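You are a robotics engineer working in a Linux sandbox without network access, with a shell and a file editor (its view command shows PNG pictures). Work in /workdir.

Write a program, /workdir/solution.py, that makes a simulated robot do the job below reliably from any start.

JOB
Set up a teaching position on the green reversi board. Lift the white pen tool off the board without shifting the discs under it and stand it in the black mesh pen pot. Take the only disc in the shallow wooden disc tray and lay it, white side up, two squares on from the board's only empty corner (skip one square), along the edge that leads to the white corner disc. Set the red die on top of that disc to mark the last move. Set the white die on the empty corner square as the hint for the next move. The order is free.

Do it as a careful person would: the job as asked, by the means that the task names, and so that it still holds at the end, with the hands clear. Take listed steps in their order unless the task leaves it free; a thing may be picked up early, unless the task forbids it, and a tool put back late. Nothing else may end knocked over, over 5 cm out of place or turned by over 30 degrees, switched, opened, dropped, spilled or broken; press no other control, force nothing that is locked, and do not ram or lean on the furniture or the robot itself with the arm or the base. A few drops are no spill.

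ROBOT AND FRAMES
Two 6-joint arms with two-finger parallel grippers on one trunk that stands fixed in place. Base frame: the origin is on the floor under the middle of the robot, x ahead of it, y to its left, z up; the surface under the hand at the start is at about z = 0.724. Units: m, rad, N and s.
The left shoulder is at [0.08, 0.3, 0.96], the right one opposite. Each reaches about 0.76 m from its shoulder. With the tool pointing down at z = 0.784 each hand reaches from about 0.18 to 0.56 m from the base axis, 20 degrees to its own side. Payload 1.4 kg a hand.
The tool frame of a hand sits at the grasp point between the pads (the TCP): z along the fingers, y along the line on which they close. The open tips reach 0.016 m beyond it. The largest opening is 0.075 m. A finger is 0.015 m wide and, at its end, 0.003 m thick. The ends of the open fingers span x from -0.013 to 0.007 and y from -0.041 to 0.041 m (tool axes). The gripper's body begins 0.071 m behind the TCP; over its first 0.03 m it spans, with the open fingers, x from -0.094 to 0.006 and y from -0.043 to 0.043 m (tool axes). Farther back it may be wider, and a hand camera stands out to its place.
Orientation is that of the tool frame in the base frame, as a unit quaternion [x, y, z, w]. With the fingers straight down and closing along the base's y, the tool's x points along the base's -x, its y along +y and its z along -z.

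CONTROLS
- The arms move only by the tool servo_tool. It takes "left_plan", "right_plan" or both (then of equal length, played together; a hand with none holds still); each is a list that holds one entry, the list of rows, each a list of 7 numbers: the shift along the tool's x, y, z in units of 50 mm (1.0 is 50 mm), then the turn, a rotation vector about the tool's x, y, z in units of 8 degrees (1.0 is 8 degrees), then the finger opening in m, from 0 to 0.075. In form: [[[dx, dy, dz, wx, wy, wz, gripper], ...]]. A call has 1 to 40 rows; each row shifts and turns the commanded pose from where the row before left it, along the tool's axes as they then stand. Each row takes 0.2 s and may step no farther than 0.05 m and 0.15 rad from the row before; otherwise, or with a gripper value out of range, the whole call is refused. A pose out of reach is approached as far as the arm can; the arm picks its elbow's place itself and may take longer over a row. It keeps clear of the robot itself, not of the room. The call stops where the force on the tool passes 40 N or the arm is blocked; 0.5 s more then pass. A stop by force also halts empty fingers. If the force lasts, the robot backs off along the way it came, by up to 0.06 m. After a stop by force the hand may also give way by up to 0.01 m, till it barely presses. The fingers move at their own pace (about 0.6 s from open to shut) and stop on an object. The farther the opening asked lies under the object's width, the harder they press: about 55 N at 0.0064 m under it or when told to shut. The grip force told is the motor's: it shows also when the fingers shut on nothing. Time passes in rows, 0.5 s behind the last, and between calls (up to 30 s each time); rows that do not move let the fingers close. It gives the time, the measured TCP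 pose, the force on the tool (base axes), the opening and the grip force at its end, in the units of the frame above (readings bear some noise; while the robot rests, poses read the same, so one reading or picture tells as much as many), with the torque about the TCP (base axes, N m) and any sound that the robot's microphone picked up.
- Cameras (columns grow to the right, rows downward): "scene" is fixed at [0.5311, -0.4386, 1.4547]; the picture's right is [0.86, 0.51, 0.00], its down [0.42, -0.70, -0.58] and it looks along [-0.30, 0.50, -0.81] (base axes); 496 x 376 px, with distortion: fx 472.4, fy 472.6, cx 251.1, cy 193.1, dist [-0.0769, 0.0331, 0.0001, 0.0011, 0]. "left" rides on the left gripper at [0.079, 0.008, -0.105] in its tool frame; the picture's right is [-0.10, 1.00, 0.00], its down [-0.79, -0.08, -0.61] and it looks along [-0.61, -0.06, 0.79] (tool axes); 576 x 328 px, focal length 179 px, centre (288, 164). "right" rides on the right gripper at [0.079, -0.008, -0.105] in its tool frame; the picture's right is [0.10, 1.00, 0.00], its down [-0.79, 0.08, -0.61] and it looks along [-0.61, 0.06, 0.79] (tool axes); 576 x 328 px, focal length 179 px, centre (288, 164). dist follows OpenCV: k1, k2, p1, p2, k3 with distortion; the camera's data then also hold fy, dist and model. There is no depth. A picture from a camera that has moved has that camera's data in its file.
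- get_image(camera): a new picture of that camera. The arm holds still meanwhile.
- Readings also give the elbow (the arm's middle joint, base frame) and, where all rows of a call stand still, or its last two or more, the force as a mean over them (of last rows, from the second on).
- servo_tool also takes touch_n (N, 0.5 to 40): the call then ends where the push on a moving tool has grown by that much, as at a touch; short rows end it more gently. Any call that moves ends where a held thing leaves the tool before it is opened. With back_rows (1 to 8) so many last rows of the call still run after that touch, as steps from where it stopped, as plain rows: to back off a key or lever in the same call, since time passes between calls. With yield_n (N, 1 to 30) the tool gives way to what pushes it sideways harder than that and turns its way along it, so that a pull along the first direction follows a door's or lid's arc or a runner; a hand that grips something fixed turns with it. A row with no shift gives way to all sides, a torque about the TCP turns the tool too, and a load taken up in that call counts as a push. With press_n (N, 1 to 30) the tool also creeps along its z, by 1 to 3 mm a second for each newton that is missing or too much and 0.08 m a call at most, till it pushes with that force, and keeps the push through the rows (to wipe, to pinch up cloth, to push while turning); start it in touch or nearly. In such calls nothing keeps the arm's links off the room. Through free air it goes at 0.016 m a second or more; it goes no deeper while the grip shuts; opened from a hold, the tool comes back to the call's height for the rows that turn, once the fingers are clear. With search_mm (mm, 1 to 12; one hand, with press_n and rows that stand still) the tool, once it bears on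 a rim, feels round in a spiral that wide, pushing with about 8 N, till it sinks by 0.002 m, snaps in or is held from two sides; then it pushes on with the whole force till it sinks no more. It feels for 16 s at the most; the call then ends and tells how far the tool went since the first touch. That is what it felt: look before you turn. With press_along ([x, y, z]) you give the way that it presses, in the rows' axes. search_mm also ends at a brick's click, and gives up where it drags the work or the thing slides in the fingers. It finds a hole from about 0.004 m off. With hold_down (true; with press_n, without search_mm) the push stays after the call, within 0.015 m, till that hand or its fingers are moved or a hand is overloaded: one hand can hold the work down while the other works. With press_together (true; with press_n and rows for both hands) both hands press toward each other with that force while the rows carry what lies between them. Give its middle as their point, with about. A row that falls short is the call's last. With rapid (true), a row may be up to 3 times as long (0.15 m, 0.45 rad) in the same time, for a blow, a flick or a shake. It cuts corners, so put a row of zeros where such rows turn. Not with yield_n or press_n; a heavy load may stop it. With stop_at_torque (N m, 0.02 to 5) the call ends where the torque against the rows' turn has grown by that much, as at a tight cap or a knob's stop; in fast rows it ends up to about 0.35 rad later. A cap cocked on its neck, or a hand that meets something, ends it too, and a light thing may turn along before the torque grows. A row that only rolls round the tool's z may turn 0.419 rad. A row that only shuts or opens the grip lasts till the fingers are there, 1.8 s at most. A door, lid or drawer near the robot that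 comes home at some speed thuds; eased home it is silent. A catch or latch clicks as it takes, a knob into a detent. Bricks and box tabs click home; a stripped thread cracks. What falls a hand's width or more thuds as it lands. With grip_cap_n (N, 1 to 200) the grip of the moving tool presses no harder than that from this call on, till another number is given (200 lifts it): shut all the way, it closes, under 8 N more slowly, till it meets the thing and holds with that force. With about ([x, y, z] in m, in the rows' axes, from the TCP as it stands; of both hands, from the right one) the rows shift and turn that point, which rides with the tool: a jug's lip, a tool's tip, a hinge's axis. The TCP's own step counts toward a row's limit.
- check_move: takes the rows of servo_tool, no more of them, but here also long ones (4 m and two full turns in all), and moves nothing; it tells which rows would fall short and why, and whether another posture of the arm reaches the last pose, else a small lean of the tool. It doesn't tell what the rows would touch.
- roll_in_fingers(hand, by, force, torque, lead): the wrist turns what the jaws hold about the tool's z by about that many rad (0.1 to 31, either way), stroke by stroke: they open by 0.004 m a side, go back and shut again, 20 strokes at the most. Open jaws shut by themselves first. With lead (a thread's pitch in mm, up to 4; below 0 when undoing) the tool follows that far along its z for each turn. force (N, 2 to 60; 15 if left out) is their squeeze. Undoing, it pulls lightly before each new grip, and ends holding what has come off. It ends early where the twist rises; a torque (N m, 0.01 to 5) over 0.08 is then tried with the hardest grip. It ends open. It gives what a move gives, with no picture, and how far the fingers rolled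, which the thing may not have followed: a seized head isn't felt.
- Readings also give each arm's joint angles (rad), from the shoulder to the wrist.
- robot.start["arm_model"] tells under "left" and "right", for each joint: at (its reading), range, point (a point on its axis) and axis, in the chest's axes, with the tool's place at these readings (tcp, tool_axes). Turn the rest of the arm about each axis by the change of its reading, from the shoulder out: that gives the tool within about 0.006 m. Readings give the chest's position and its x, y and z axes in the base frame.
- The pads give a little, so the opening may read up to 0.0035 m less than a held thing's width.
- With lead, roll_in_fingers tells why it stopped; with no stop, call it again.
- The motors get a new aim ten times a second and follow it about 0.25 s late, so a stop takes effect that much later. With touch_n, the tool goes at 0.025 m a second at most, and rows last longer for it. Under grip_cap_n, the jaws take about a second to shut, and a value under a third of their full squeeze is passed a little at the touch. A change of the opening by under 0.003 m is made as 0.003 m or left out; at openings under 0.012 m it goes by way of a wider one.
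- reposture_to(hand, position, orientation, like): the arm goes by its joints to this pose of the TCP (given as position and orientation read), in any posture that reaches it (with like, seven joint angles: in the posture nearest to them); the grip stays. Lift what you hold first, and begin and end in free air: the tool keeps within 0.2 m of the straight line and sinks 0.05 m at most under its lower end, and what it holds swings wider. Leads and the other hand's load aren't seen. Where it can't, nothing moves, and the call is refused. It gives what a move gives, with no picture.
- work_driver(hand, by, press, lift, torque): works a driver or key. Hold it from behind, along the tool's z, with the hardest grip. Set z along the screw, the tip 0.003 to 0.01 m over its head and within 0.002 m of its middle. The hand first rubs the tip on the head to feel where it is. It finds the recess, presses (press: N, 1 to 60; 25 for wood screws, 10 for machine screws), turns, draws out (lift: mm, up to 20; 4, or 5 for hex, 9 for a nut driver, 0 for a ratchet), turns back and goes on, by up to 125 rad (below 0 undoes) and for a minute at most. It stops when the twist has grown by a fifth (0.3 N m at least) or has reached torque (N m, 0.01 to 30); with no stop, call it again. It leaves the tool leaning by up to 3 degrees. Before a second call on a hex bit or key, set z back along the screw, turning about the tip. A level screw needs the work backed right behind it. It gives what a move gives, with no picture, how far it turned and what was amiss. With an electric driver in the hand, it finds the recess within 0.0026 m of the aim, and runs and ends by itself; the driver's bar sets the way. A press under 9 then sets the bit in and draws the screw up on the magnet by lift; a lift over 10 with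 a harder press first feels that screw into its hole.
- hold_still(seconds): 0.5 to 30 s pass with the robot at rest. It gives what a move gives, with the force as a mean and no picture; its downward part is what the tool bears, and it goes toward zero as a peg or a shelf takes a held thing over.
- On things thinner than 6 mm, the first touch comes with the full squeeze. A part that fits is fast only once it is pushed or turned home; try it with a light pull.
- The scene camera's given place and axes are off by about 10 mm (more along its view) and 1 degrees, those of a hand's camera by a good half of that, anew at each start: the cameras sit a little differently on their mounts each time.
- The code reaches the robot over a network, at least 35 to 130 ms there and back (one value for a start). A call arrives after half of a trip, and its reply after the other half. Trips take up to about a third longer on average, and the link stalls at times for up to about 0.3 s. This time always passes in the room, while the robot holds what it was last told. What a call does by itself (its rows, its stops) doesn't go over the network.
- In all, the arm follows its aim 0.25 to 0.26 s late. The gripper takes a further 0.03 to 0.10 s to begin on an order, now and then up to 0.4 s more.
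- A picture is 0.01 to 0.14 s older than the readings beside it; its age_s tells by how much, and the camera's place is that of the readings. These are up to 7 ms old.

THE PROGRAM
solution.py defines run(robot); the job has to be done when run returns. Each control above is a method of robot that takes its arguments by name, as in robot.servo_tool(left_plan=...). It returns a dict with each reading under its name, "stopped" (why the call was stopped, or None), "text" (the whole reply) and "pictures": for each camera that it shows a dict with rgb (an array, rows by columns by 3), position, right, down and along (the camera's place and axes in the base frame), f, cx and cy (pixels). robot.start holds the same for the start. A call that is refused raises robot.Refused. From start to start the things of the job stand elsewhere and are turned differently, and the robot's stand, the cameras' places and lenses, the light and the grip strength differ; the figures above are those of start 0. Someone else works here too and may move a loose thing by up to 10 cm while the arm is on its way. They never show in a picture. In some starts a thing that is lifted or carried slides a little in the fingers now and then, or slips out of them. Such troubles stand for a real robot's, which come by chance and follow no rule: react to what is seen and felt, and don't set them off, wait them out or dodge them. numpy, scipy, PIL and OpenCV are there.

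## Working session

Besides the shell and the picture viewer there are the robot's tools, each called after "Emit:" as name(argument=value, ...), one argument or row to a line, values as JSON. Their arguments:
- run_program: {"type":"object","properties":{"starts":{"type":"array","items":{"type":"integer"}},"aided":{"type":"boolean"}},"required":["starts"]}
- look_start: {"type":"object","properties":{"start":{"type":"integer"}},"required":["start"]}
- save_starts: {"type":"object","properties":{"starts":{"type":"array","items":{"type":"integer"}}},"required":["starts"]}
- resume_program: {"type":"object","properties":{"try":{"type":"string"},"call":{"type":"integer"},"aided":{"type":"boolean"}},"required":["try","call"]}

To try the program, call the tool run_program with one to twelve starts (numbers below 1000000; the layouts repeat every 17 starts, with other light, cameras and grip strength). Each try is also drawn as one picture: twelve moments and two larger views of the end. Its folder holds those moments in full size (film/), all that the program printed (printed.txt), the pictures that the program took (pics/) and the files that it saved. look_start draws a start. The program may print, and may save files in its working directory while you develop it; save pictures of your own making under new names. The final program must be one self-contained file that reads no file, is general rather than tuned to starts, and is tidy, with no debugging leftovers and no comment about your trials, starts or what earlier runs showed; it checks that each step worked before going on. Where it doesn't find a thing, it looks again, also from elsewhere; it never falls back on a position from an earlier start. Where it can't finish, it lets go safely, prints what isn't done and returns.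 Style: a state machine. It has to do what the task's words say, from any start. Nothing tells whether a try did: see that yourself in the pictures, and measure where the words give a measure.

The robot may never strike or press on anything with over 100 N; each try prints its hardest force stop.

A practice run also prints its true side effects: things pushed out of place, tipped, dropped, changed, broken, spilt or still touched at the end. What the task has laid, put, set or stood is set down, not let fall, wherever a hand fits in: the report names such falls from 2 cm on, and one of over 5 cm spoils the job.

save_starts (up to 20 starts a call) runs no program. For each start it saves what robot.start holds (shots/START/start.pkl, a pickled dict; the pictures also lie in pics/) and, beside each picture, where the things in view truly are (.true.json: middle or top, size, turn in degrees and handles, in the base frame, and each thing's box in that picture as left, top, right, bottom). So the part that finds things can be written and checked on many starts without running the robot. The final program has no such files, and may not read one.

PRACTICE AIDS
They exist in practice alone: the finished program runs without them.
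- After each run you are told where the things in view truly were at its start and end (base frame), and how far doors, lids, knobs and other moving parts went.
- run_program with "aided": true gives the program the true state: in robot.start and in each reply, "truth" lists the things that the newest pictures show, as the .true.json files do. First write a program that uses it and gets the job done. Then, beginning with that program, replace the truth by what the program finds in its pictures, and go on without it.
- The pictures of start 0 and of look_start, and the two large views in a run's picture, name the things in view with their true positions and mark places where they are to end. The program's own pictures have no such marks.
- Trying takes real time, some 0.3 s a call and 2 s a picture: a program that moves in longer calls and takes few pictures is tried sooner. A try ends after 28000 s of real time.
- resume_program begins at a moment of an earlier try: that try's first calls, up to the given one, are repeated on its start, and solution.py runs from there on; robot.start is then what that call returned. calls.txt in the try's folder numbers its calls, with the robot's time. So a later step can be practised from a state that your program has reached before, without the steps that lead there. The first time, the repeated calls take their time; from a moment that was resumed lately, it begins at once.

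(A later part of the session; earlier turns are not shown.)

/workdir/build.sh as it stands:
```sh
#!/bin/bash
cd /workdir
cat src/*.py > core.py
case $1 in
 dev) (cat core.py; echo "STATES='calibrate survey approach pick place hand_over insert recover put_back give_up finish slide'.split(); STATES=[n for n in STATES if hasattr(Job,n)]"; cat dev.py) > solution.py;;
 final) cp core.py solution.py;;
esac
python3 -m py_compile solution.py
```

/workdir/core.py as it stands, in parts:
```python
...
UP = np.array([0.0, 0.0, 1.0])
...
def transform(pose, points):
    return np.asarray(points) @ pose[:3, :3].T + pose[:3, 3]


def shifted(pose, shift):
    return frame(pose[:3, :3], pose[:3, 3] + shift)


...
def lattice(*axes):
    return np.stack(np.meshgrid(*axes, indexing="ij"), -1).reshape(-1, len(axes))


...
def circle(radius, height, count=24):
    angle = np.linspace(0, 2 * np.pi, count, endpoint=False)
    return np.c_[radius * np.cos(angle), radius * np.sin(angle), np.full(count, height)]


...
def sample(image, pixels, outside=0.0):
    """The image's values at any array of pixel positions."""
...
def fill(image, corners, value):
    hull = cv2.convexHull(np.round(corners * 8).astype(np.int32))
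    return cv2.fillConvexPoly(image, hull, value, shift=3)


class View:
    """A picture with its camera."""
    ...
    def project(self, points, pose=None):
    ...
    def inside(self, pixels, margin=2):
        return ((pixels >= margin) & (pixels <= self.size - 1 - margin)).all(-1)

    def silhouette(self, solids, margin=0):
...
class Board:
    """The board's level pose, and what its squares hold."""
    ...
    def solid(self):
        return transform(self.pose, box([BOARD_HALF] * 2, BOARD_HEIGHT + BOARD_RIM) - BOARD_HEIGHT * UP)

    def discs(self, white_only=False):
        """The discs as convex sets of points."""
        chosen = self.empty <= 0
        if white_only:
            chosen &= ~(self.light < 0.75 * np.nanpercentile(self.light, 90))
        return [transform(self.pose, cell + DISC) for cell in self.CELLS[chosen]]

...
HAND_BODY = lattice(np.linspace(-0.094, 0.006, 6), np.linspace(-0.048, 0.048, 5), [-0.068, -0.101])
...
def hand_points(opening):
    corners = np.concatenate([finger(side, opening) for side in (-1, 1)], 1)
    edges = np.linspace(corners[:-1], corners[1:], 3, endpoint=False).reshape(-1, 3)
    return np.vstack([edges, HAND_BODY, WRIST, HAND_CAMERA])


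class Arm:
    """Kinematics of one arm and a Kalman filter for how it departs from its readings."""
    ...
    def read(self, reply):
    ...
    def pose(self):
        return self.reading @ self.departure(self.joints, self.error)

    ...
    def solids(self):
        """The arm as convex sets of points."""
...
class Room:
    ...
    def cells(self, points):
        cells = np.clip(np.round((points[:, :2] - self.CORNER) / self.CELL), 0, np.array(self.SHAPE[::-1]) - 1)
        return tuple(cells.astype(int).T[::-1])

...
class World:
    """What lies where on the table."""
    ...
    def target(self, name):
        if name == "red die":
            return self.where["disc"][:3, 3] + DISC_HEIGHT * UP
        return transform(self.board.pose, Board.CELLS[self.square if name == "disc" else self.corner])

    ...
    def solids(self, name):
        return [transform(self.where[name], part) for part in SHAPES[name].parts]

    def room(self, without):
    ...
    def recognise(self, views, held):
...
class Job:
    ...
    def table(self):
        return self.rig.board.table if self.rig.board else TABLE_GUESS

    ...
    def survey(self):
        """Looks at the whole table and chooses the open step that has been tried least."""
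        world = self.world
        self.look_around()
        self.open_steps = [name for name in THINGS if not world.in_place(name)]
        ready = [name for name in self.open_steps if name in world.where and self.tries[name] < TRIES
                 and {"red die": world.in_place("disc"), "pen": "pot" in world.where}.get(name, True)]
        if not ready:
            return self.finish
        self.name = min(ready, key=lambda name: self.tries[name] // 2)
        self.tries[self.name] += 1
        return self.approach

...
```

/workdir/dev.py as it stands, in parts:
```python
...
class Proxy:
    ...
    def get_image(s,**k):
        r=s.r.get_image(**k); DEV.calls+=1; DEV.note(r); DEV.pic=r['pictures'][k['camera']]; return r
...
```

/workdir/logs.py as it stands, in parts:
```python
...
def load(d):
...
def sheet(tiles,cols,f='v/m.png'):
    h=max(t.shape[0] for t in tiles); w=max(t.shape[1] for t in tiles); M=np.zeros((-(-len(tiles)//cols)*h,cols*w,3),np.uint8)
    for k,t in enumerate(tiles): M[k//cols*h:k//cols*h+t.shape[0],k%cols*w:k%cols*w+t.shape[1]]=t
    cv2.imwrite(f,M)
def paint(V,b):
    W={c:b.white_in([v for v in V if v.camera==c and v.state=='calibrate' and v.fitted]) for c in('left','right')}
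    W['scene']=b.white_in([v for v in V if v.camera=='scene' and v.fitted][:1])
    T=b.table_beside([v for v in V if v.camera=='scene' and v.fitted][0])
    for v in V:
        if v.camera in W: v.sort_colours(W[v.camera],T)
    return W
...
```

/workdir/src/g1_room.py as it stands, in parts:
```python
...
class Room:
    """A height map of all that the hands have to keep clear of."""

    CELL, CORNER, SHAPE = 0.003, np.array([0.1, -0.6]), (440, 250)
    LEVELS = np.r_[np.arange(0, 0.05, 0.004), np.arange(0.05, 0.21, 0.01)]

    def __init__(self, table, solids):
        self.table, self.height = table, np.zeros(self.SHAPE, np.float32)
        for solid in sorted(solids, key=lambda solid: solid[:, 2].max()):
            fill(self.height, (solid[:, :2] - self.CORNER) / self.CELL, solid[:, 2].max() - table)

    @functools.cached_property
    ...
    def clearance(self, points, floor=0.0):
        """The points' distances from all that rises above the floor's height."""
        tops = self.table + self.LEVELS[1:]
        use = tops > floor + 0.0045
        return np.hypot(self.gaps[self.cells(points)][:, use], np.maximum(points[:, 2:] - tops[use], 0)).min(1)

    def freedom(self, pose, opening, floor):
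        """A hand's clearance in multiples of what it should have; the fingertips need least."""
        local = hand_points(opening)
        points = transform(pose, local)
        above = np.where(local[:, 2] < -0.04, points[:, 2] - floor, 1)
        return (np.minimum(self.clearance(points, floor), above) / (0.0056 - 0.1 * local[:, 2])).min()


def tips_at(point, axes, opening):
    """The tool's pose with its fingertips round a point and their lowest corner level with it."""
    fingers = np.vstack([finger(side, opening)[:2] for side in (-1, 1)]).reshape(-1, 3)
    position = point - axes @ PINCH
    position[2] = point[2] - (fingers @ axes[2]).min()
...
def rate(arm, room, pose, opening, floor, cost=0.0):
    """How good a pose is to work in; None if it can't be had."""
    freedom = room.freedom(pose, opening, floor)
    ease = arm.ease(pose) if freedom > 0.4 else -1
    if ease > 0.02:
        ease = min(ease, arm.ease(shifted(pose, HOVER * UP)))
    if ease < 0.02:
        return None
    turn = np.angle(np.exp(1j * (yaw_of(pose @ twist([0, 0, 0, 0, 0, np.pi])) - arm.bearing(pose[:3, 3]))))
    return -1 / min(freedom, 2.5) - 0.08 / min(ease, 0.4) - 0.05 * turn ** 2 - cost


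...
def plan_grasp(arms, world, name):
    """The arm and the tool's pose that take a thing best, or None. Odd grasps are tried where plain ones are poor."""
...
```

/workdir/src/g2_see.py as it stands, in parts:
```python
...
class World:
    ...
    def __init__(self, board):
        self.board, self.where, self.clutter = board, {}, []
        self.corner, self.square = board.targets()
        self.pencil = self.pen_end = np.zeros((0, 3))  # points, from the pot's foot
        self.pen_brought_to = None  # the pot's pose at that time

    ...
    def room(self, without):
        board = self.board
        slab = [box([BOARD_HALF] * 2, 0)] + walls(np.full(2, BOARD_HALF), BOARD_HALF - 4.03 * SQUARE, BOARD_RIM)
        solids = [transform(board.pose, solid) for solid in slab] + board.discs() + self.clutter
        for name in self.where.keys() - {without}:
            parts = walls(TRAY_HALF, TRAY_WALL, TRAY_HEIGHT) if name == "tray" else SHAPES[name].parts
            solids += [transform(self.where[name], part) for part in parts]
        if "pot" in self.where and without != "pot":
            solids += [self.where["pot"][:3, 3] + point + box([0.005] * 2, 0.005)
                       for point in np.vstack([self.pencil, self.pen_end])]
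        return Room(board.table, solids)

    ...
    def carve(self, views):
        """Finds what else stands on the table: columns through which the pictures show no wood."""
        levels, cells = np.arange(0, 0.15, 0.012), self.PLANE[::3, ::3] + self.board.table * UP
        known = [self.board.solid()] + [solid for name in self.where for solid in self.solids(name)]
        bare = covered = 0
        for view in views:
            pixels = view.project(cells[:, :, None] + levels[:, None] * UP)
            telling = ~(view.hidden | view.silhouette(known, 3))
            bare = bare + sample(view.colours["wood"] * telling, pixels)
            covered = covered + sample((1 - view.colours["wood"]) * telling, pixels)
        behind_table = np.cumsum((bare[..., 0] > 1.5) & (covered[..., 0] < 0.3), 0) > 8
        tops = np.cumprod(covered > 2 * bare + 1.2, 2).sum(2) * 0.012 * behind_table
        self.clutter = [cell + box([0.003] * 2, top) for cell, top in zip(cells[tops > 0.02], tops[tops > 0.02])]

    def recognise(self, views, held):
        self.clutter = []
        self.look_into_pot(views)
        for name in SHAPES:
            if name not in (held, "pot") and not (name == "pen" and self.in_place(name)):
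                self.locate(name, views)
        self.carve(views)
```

```bash
cd /workdir && awk '/== approach red die/{n++} n>=3' runs/016_start110/trace.txt | grep -v "look scene\|look left fit True$" | cut -c1-200 | grep -v "rows to .26\|rows to .38\|rows to .41\|rows to .29" | head -50; cat > an50.py <<'E'
from logs import *
V,b,A=load('runs/016_start110'); paint(V,b)
T=[]
for v in V:
    if v.call in(72,74,76,81,85) or v.state=='approach' and v.call>150:
        img=v.rgb[...,::-1].astype(np.uint8).copy(); cv2.putText(img,'%d %s'%(v.call,v.fitted),(3,14),0,0.5,(0,255,255),1); T.append(img)
w=World(b); w.recognise([v for v in V if 72<=v.call<=78],None); room=w.room('red die')
img=cv2.applyColorMap(np.uint8(np.clip(room.height/0.16,0,1)**0.6*255),cv2.COLORMAP_VIRIDIS); c=room.cells(w.where['red die'][None,:3,3]); cv2.circle(img,(int(c[1][0]),int(c[0][0])),3,(0,0,255),-1)
v=[v for v in V if v.call==85][0]; pose=v.tools['left'][0]
for p in transform(pose,hand_points(0.032)):
    c=room.cells(p[None]); img[c[0][0],c[1][0]]=(255,255,255)
print(transform(pose,HAND_BODY)[:,2].min()-b.table, pose)
T=T[:5]+[cv2.resize(img[180:290,60:250],None,fx=3,fy=3,interpolation=0)]
sheet(T,2)
E
python3 an50.py
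```

```text
== approach red die cpu 29 call 169
   [171] t338 left 20 rows to [617.4  66.1 784. ] err [ 5.1 -0.8  6.3] F [-1.8  0.4  3.8] open 41.5
   [173] look left fit True true in tool [ 33.1 -20.9  48.5] tilt 0
   [173] fit red die q 0.81 moved [-0.9 -2.5 31. ]
   [174] t346 left 13 rows to [617.   69.4 777. ] err [ 0.6 -0.7  1. ] F [-2.4  0.8  3.4] open 32.2
   [176] look left fit True true in tool [ 29.5 -12.8  47.2] tilt 0
   [176] fit red die q 0.85 moved [-0.2 -0.3  3.8]
   [178] t350 left 2 rows to [623.9  68.8 776. ] err [ 6.5 -3.3 16.2] F [-7.1  3.   5.6] open 31.9
Trouble: something is in the left hand's way.
== recover red die cpu 32 call 178
   [180] t353 left 5 rows to [620.8  68.7 814.3] err [ -2.9   1.  -11. ] F [-0.6  0.7 -2.3] open 32.2
== survey red die cpu 32 call 180
   [183] t361 left 8 rows to [391.3 315.8 950.9] err [ 1.2 -2.8 -1.7] F [-3.1 -1.7 -1.3] open 32.2
   [188] look left fit False
   [188] recognise 4 tray e[-0.2  1.   0. ] pot e[-3.6  2.2  0. ] bottle [591.2 153.8 712.4] red die e[0.3 0.6 0. ] pen ? disc e[ 0.6 -1.   0. ] white die e[ 1.  -0.8  0. ] end 0.77 off [1.1, 229.6, 2
== approach red die cpu 34 call 188
   [189] t373 left 18 rows to [611.7  66.1 776.5] err [-2.1  0.5  0.4] F [ 1.5 -0.3  2. ] open 32.2
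   [191] look left fit True true in tool [25.8 -9.7 50.1] tilt 0
   [191] fit red die q 0.84 moved [-0.5 -1.3 23.9]
   [192] t380 left 8 rows to [616.1  71.8 773.6] err [-0.3  2.1 -2. ] F [-0.6  0.   2.3] open 32.2
   [194] look left fit True true in tool [ 25.7 -14.9  45.1] tilt 0
   [194] fit red die q 0.83 moved [ 0.2  0.4 -1. ]
   [195] t383 left 2 rows to [617.4  69.7 766.1] err [1.3 0.3 5.5] F [-1.9  0.1  4.3] open 32.2
   [196] look left fit False true in tool [ 22.9 -11.1  38.5] tilt 0
   [196] fit red die q 0.82 moved [-0.1 -0.8  2.7]
== pick red die cpu 39 call 196
   [198] t386 left 2 rows to [625.   68.8 765.6] err [ 7.4 -3.5 18.9] F [-9.8  2.8  5. ] open 32.2
Trouble: something is in the left hand's way.
== recover red die cpu 39 call 198
   [199] t388 left 5 rows to [625.5  67.9 811.3] err [ 0.6 -1.  -3.4] F [ 1.7 -1.1 -1.7] open 32.2
== survey red die cpu 39 call 199
   [206] t402 left 7 rows to [289.7 104.6 953.3] err [-0.7 -1.2  1.1] F [ 3.7 -2.7  1.4] open 32.2
   [207] look left fit False
   [207] recognise 4 tray e[-0.   0.7  0. ] pot e[-2.3  2.3  0. ] bottle [591.1 153.7 712.4] red die e[1.5 0.3 0. ] pen ? disc e[ 0.7 -1.   0. ] white die e[ 0.9 -0.7  0. ] end 0.77 off [1.1, 230.3, 2
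== approach red die cpu 41 call 207
   [208] t411 left 16 rows to [614.3  70.3 773.5] err [-0.6  4.2 -2.6] F [-7.   3.1  0.5] open 32.2
   [210] look left fit True true in tool [ 24.2 -12.6  46.3] tilt 0
   [210] fit red die q 0.86 moved [-0.6 -0.2  1.8]
   [211] t413 left 2 rows to [617.5  71.  759. ] err [ 0.4  0.7 -1. ] F [-7.   3.8  0.5] open 32.2
   [212] look left fit False true in tool [ 18.5 -10.5  32.9] tilt 0
   [212] fit red die q 0.81 moved [ 0.3  0.1 -2.9]
== pick red die cpu 45 call 212
   [213] t415 left 2 rows to [617.3  68.8 747.7] err [ 0.9 -0.1  0.6] F [-1.5  0.8  1.4] open 32.2
   [214] t416 left 1 rows to [618.1  69.8 742.9] err [1.5 0.1 3.1] F [-0.5  0.4  1.9] open 32.2
   [215] t418 left 1 rows to [617.6  70.1 736.6] err [1.  0.3 0.7] F [-0.6 -0.3  2. ] open 32.2
   [217] t422 left 6 rows to [618.1  69.4 773.1] err [ 1.2 -1.1 -2.1] F [ 3.5 -1.3 -2.1] open 15.4
== place red die cpu 45 call 217
   [218] t425 left 12 rows to [429.4 -51.9 805.7] err [-4.4  2.2 -0.7] F [ 3.  -3.  -0.8] open 15.4
   [219] look left fit True true in tool [ 5.4 -0.2 12.6] tilt 3 held [ 4.5  0.  16.1]
   [220] t427 left 3 rows to [429.9 -55.5 782.5] err [-1.2  1.7 -2.2] F [-2.5  1.8  1.7] open 15.4
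0.09863385536949831 [[-0.4  0.6  0.7  0.6]
 [ 0.7  0.7 -0.2  0.1]
 [-0.6  0.4 -0.7  0.8]
 [ 0.   0.   0.   1. ]]
```

View /workdir/v/m.png

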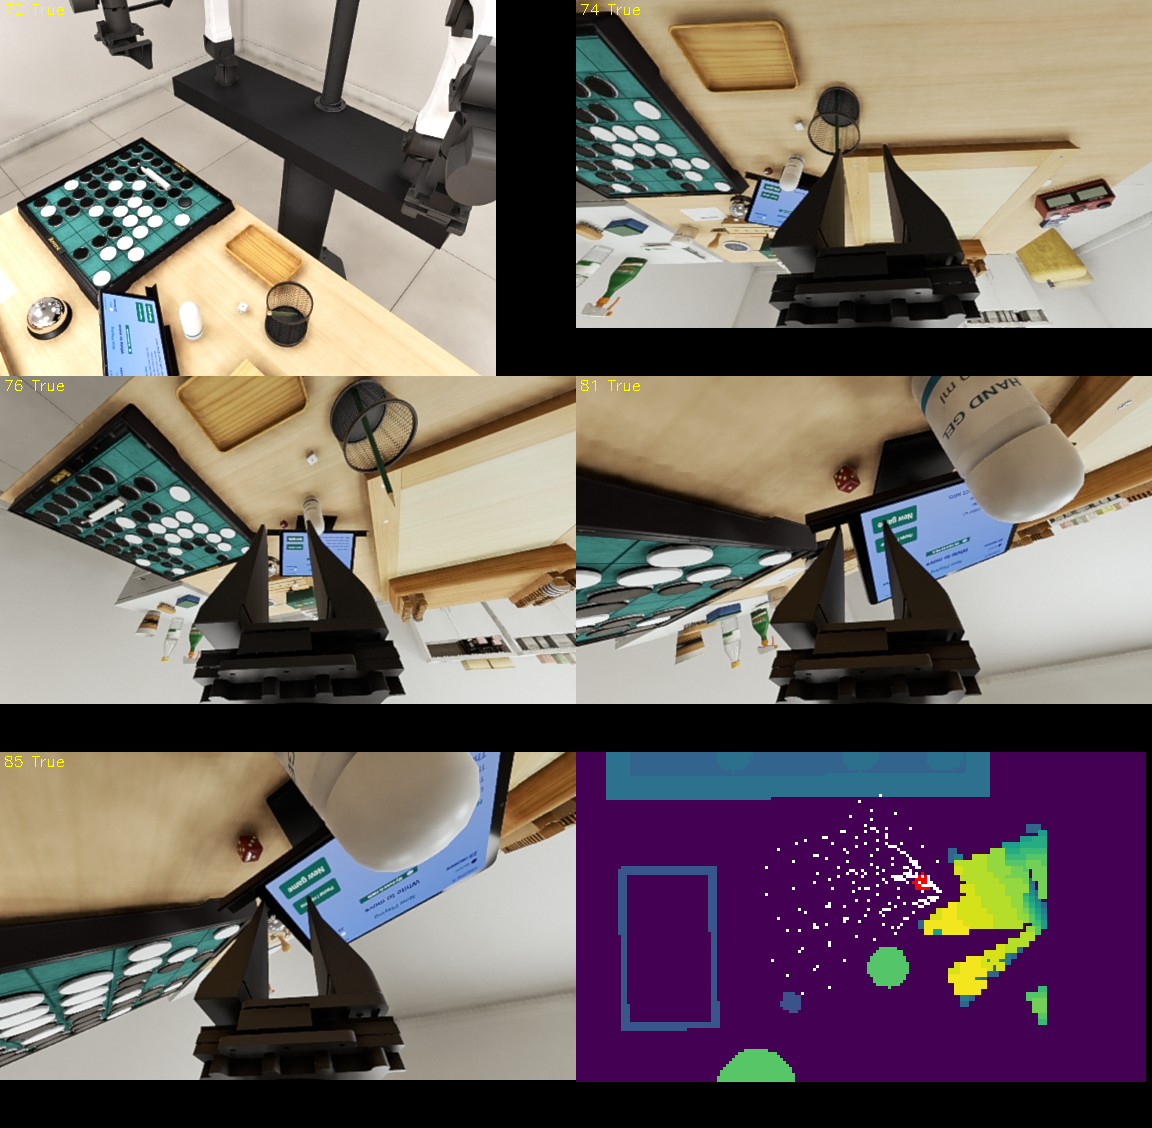

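```bash
cd /workdir && sed -n 84,90p runs/016_start110/calls.txt | cut -c1-200; cat > solution.py <<'E'
def run(robot):
    s=robot.start
    print({k:s[k] for k in s if k.startswith('left_')}); print(s['arm_model']['left']['range'] if 'arm_model' in s else '')
    robot.get_image(camera='scene'); robot.get_image(camera='right')
E
```

```text
84 180.6 s servo_tool
85 180.7 s get_image
86 182.4 s servo_tool
87 183.6 s servo_tool
88 185.8 s servo_tool
89 187.1 s servo_tool
90 192.7 s servo_tool
```

Emit:
resume_program(
  try="016_start110",
  call=87,
  aided=true,
)

```text
start 110: the program ran to its end; ended at 184 s after 2 calls; force stops 0; side effects: tablet is still touched; picture: runs/017_start110/film.png
truly, at the start (base frame, m): pen tool middle [0.419, -0.211, 0.76], turned -90.0 degrees; pen pot top [0.48, 0.29, 0.728], turned -90.0 degrees; reversi disc middle [0.39, 0.15, 0.733], turned -90.0 degrees; board square a six top [0.457, -0.043, 0.748], turned -90.0 degrees; dice middle [0.559, 0.058, 0.732], turned 116.0 degrees; dice middle [0.511, 0.206, 0.732], turned -166.0 degrees; board square a eight top [0.373, -0.043, 0.748], turned -90.0 degrees; reversi disc middle [0.372, -0.129, 0.751], turned 78.0 degrees; reversi disc middle [0.415, -0.083, 0.751], turned 179.0 degrees; reversi disc middle [0.413, -0.126, 0.751], turned -70.0 degrees; reversi disc middle [0.371, -0.168, 0.751], turned -171.0 degrees; reversi disc middle [0.414, -0.17, 0.751], turned 41.0 degrees; reversi disc middle [0.457, -0.126, 0.751], turned 142.0 degrees; reversi disc middle [0.374, -0.21, 0.751], turned -60.0 degrees; reversi disc middle [0.415, -0.209, 0.751], turned 115.0 degrees; reversi disc middle [0.461, -0.168, 0.751], turned -144.0 degrees
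truly, at the end (base frame, m): pen tool middle [0.419, -0.211, 0.76], turned -90.0 degrees; pen pot top [0.48, 0.29, 0.728], turned -90.0 degrees; reversi disc middle [0.456, -0.043, 0.751], turned -154.0 degrees; board square a six top [0.457, -0.043, 0.748], turned -90.0 degrees; dice middle [0.642, 0.087, 0.732], turned 105.0 degrees; dice middle [0.511, 0.206, 0.732], turned -166.0 degrees; board square a eight top [0.373, -0.043, 0.748], turned -90.0 degrees; tablet middle [0.71, 0.15, 0.801], turned -107.0 degrees; hand gel cap middle [0.608, 0.17, 0.805], turned -70.0 degrees; tablet stand middle [0.711, 0.15, 0.775], turned -107.0 degrees; hand gel bottle middle [0.608, 0.17, 0.764], turned -70.0 degrees; reversi disc middle [0.671, -0.038, 0.751], turned -90.0 degrees; reversi disc middle [0.587, -0.038, 0.751], turned -16.0 degrees; reversi disc middle [0.628, -0.083, 0.751], turned -53.0 degrees; reversi disc middle [0.587, -0.081, 0.751], turned 21.0 degrees; bell plunger middle [0.79, -0.05, 0.783], slid to -0.0 (shut 0.0, open 0.005)
truly, parts that move: bell plunger slides from 0 (shut) to 5 (open) mm: -0 at the start, -0 to -0 on the way, -0 at the end
{'left_position': [0.6512, 0.0854, 0.7912], 'left_orientation': [0.308, 0.866, 0.092, 0.382], 'left_wrist_force': [-6.4, 2.7, 6.6], 'left_mean force': [-6.46, 3.11, 6.62], 'left_moment': [-0.08, 0.09, -0.05], 'left_opening': 0.0322, 'left_grasp_force': 0.0, 'left_joint angles': [0.433, 1.117, 0.0, 1.059, 0.185, 1.806, -0.347], 'left_elbow': [0.294, 0.1922, 1.0761]}
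[[-2.58309, 3.01942], [-1.53589, 2.05949], [0.0, 0.0], [0.03491, 3.05433], [-1.53589, 1.53589], [0.03491, 3.10669], [-2.05949, 2.05949]]
```

```bash
cd /workdir && ./build.sh dev; python3 - <<'E'
import json,glob
seen=set()
for f in glob.glob('runs/017_start110/pics/*.true.json')+glob.glob('shots/*/pics/*.true.json'):
    T=json.load(open(f)); T=T if isinstance(T,list) else T.get('things',T)
    for t in T:
        if t['name'] not in seen and 'disc' not in t['name']:
            seen.add(t['name']); print(f[:14],{k:v for k,v in t.items() if k!='box'})
E
```

```text
shots/3/pics/0 {'name': 'pen tool', 'centre': [0.469, -0.211, 0.76], 'size': [0.135, 0.02, 0.011], 'yaw': -90.0, 'tilt': 0, 'foot_top_z': [0.754, 0.766]}
shots/3/pics/0 {'name': 'pen pot', 'top': [0.53, 0.29, 0.728], 'size': [0.055, 0.055], 'yaw': -90.0}
shots/3/pics/0 {'name': 'board square a six', 'top': [0.507, -0.043, 0.748], 'size': [0.042, 0.042], 'yaw': -90.0}
shots/3/pics/0 {'name': 'dice', 'centre': [0.597, 0.194, 0.732], 'size': [0.016, 0.016, 0.016], 'yaw': -26.0, 'tilt': 0, 'foot_top_z': [0.724, 0.74]}
shots/3/pics/0 {'name': 'board square a eight', 'top': [0.423, -0.043, 0.748], 'size': [0.042, 0.042], 'yaw': -90.0}
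shots/3/pics/0 {'name': 'pencil', 'centre': [0.547, 0.29, 0.801], 'size': [0.008, 0.007, 0.171], 'yaw': -90.0, 'tilt': 35, 'foot_top_z': [0.728, 0.873]}
shots/3/pics/0 {'name': 'hand gel cap', 'centre': [0.658, 0.17, 0.805], 'size': [0.036, 0.036, 0.029], 'yaw': -70.0, 'tilt': 0, 'foot_top_z': [0.791, 0.82]}
```

```bash
cd /workdir && cat > an51.py <<'E'
from logs import *
T=[]
for d,sel in [('runs/016_start110',(72,78)),('runs/016_start125',None),('runs/014_start121',None),('runs/016_start126',None),('runs/014_start122',None)]:
    V,b,A=load(d); paint(V,b)
    S=[v for v in V if v.state=='survey']; S=[v for v in S if sel[0]<=v.call<=sel[1]] if sel else S[5:9]
    w=World(b); w.recognise(S,None)
    levels, cells = np.arange(0, 0.15, 0.012), w.PLANE[::3, ::3] + b.table * UP
    known = [b.solid()] + [solid for name in w.where for solid in w.solids(name)]
    bare = covered = 0
    for view in S:
        pixels = view.project(cells[:, :, None] + levels[:, None] * UP)
        telling = ~(view.hidden | view.silhouette(known, 3))
        bare = bare + sample(view.colours["wood"] * telling, pixels)
        covered = covered + sample((1 - view.colours["wood"]) * telling, pixels)
    behind = np.cumsum((bare[..., 0] > 1.5) & (covered[..., 0] < 0.3), 0) > 8
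    t0=np.cumprod(covered > 2 * bare + 1.2, 2).sum(2) * 0.012 * behind
    def top(m): return (m*np.arange(1,len(levels)+1)).max(2)*0.012*behind
    occ=(covered>2.5)&(bare<0.4)
    t1=top(occ)
    t2=top(np.cumprod((covered > 2 * bare + 1.2)|(levels<0.05),2)*(covered > 2 * bare + 1.2))
    occ3=(covered > 4 * bare + 1.6)
    t3=top(np.cumprod(occ3|(levels<0.05),2)*occ3)
    a8=w.target('white die'); mid=transform(b.pose,Board.CELLS[7]+[0.337,0.193,0.053]); u=b.pose[:3,:3]@[0.292,0.956,0]; s=b.pose[:3,:3]@np.array([0.956*.64,-0.292*.64,.766])
    rect=np.array([mid+u*i*0.1+s*j*0.065 for i,j in((-1,-1),(1,-1),(1,1),(-1,1))])
    for t in (t0,t1,t2,t3):
        img=cv2.resize(cv2.applyColorMap(np.uint8(np.clip(t.T/0.16,0,1)**0.6*255),cv2.COLORMAP_VIRIDIS),None,fx=3,fy=3,interpolation=0)
        px=lambda p:np.int32((p[...,:2]-[0.147,-0.553])/0.006*3)
        cv2.polylines(img,[px(rect)],True,(0,0,255),1)
        for n in w.where: cv2.circle(img,tuple(map(int,px(w.where[n][:3,3]))),3,(255,255,255),-1)
        T.append(img[220:460])
sheet(T,4)
E
python3 an51.py
```

```text
(no output)
```

View /workdir/v/m.png

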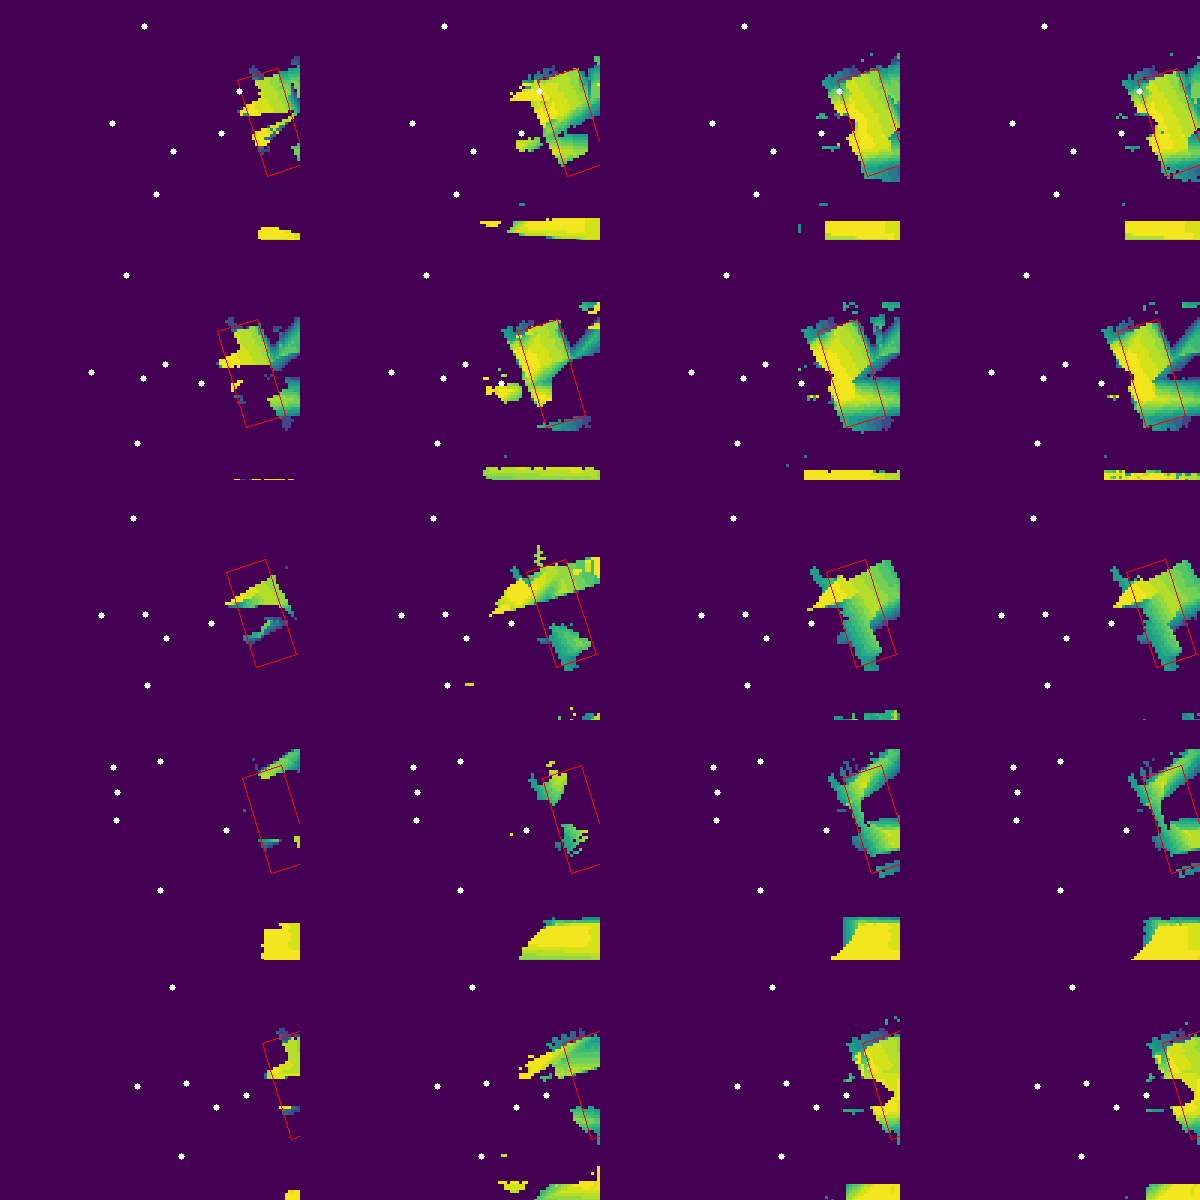

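```bash
cd /workdir && python3 - <<'E'
p='src/g1_room.py'; s=open(p).read()
s=s.replace('''    """A height map of all that the hands have to keep clear of."""
''','''    """Height maps of what the hands have to keep clear of, and of what may overhang the table."""
''')
s=s.replace('''    def __init__(self, table, solids):
        self.table, self.height = table, np.zeros(self.SHAPE, np.float32)
        for solid in sorted(solids, key=lambda solid: solid[:, 2].max()):
            fill(self.height, (solid[:, :2] - self.CORNER) / self.CELL, solid[:, 2].max() - table)
''','''    def __init__(self, table, solids, clutter, overhangs):
        height = np.zeros(self.SHAPE, np.float32)
        for solid in sorted(solids, key=lambda solid: solid[:, 2].max()):
            fill(height, (solid[:, :2] - self.CORNER) / self.CELL, solid[:, 2].max() - table)
        self.table, self.height, self.overhangs = table, np.maximum(height, clutter), overhangs
''')
s=s.replace('''        return (np.minimum(self.clearance(points, floor), above) / (0.0056 - 0.1 * local[:, 2])).min()
''','''        return (np.minimum(self.clearance(points, floor), above) / (0.0056 - 0.1 * local[:, 2])).min()

    def risk(self, pose, opening):
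        """The share of a hand that lies where something may overhang."""
        points = transform(pose, hand_points(opening))
        return np.mean(points[:, 2] < self.table + self.overhangs[self.cells(points)])
''')
s=s.replace("0.05 * turn ** 2 - cost","0.05 * turn ** 2 - 8 * room.risk(pose, opening) - cost")
open(p,'w').write(s)

p='src/g2_see.py'; s=open(p).read()
s=s.replace('''        self.board, self.where, self.clutter = board, {}, []
''','''        self.board, self.where = board, {}
        self.clutter = self.overhangs = np.zeros(Room.SHAPE)
''')
s=s.replace(" + board.discs() + self.clutter"," + board.discs()")
s=s.replace("return Room(board.table, solids)","return Room(board.table, solids, self.clutter, self.overhangs)")
s=s.replace('''        levels, cells = np.arange(0, 0.15, 0.012), self.PLANE[::3, ::3] + self.board.table * UP
''','''        rise, (rows, columns) = 0.012, Room.SHAPE
        levels = np.arange(0, 0.15, rise)
        cells = lattice(range(0, columns, 2), range(0, rows, 2), [0]) * Room.CELL + [*Room.CORNER, self.board.table]
''')
s=s.replace("pixels = view.project(cells[:, :, None] + levels[:, None] * UP)","pixels = view.project(cells.reshape(columns // 2, rows // 2, 1, 3) + levels[:, None] * UP)")
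a=s.index("        tops = np.cumprod(covered"); b=s.index("    def recognise")
s=s[:a]+'''        solid = (covered > 2 * bare + 1.2) & behind_table[..., None]
        for name, gap in (("clutter", 0), ("overhangs", 0.05)):
            tops = (solid * np.cumprod(solid | (levels < gap), 2) * (levels + rise)).max(2)
            setattr(self, name, np.kron(tops.T * (tops.T > 0.02), np.ones((2, 2))))

'''+s[b:]
s=s.replace('''        for name, gap in (("clutter", 0), ("overhangs", 0.05)):
            tops = (solid * np.cumprod(solid | (levels < gap), 2) * (levels + rise)).max(2)
            setattr(self, name, np.kron(tops.T * (tops.T > 0.02), np.ones((2, 2))))
''','''        tops = [(solid * np.cumprod(solid | (levels < gap), 2) * (levels + rise)).max(2).T for gap in (0, 0.05)]
        self.clutter, self.overhangs = (np.kron(top * (top > 0.02), np.ones((2, 2))) for top in tops)
''')
s=s.replace("        self.clutter = []\n","        self.clutter = np.zeros(Room.SHAPE)\n")
open(p,'w').write(s)
E
./build.sh dev; cat > an52.py <<'E'
from logs import *
V,b,A=load('runs/016_start110'); paint(V,b); arms={}
for h in A:
    a=Arm.__new__(Arm); a.__dict__.update(A[h]); arms[h]=a
for lo,hi in((72,78),(90,97),(160,169),(181,188),(200,207)):
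    w=World(b); w.recognise([v for v in V if lo<=v.call<=hi and v.state=='survey'],None); room=w.room('red die')
    mid=transform(b.pose,Board.CELLS[7]+[0.337,0.193,0.053]); u=b.pose[:3,:3]@[0.292,0.956,0]; s=b.pose[:3,:3]@np.array([0.956*.68,-0.292*.68,.73])
    tab=mid+lattice(np.linspace(-.11,.11,80),np.linspace(-.075,.075,50))@np.array([u,s])
    for use in (0,1):
        keep=w.overhangs
        if not use: w.overhangs=0*keep
        t=time.time(); p=plan_grasp(arms,w,'red die'); w.overhangs=keep
        if p is None: print(None); continue
        pts=np.vstack([transform(shifted(p[1],h*UP),hand_points(0.032)) for h in (0,.01,.02,.03,.04)])
        print(lo,use,p[0].name,p[1][:3,2]*10,'risk %.2f free %.2f'%(w.room('red die').risk(p[1],.032),room.freedom(p[1],.032,b.table)),'to tablet %.1f'%(1e3*cdist(pts,tab).min()),'%.1fs'%(time.time()-t))
for v in V:
    if v.call in(85,176,196,212): print(v.call,v.tools['left'][0][:3,2]*10,1e3*cdist(transform(v.tools['left'][0],hand_points(.032)),tab).min())
E
python3 an52.py
```

```text
72 0 left [ 6.5  0.  -7.6] risk 0.34 free 0.97 to tablet 0.7 0.2s
72 1 left [ 6.5  0.  -7.6] risk 0.34 free 0.97 to tablet 0.7 2.3s
90 0 left [ 6.5  0.1 -7.6] risk 0.26 free 1.21 to tablet 0.4 0.2s
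90 1 left [ 6.9 -0.8 -7.2] risk 0.19 free 1.45 to tablet 1.2 3.3s
160 0 left [ 6.9  0.5 -7.2] risk 0.22 free 1.60 to tablet 0.5 0.3s
160 1 left [ 6.3 -0.6 -7.7] risk 0.18 free 1.69 to tablet 0.1 3.4s
181 0 left [ 6.5  0.6 -7.6] risk 0.11 free 1.50 to tablet 0.4 0.3s
181 1 left [ 6.5  0.6 -7.6] risk 0.11 free 1.50 to tablet 0.4 4.0s
200 0 left [ 6.5 -0.1 -7.6] risk 0.11 free 1.50 to tablet 0.7 4.7s
200 1 left [ 6.3 -0.3 -7.7] risk 0.07 free 1.94 to tablet 0.8 4.7s
85 [ 6.9 -1.7 -7. ] 18.009468042435117
176 [ 6.5 -0.4 -7.6] 12.075548834673064
196 [ 6.6 -0.1 -7.5] 3.9349311839869126
212 [ 6.5  0.1 -7.6] 1.3070010820863294
```

```bash
cd /workdir && cat > an53.py <<'E'
from logs import *
R=[]
for d in sorted(glob.glob('runs/01[1246]_start*')):
    L=pickle.load(open(d+'/log.pkl','rb')); e=[e for e in L['views'] if e['camera']=='scene'][-1]; v=View(e['pic']); v.pose=e['pose']
    s=int(d.split('start')[1]); ins=v.inside(v.project(transform(L['board']['pose'],Board.CELLS))).sum()
    R.append((s%17,s,v.given[:3,3]*100,v.focal[0].round(),ins))
for r in sorted(R,key=lambda r:r[:2]): print(*r)
E
python3 an53.py | awk '{printf "%s%s", $0, (NR%2?"   |   ":"\n")}'
```

```text
0 0 [ 53.1 -43.9 145.5] 472.0 54   |   0 102 [ 73.5  -5.2 154.1] 472.0 45
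0 119 [ 89.6  26.3 136.9] 450.0 61   |   1 103 [ 94.8  18.8 138.1] 447.0 61
1 120 [ 93.3  17.1 148.4] 463.0 63   |   2 104 [ 85.3 -32.3 132.9] 440.0 41
2 121 [110.1 -39.  158.2] 472.0 62   |   3 3 [ 63.9 -58.3 134.7] 384.0 52
3 105 [ 94.5  22.5 148.5] 437.0 64   |   3 122 [ 77.7  55.8 136.1] 390.0 64
4 106 [ 59.4 -62.9 155.7] 453.0 57   |   4 123 [ 90.9  24.5 154.4] 454.0 64
5 107 [ 82.6  31.9 152.7] 402.0 64   |   5 124 [ 65.  -68.7 142.3] 448.0 55
6 108 [ 75.5  35.2 144.3] 404.0 64   |   6 125 [ 72.3  36.3 146.2] 396.0 64
7 109 [ 77.6  22.2 150. ] 405.0 64   |   7 126 [ 93.5 -17.5 138.3] 455.0 40
8 110 [ 75.9  45.8 140. ] 384.0 64   |   8 110 [ 75.9  45.8 140. ] 384.0 64
8 127 [ 82.2 -47.2 129.5] 447.0 43   |   9 111 [ 81.5   4.6 148.7] 459.0 56
9 128 [ 84.1  26.7 140.7] 423.0 64   |   10 112 [ 92.2 -29.7 132.4] 440.0 42
10 129 [ 84.2 -43.1 151.6] 472.0 46   |   11 113 [117.1  33.6 155.1] 472.0 64
12 114 [ 98.9  16.4 138.9] 461.0 60   |   13 115 [ 82.   10.6 154.4] 438.0 64
14 116 [ 92.2  -1.7 143.5] 455.0 48   |   15 100 [ 69.2  41.1 157.7] 381.0 64
15 100 [ 69.2  41.1 157.7] 381.0 64   |   15 117 [ 98.4  13.5 135.2] 454.0 54
16 101 [ 66.    1.3 167.5] 472.0 56   |   16 118 [ 97.9 -25.9 130.8] 472.0 31
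16 118 [ 97.9 -25.9 130.8] 472.0 31   |   
```

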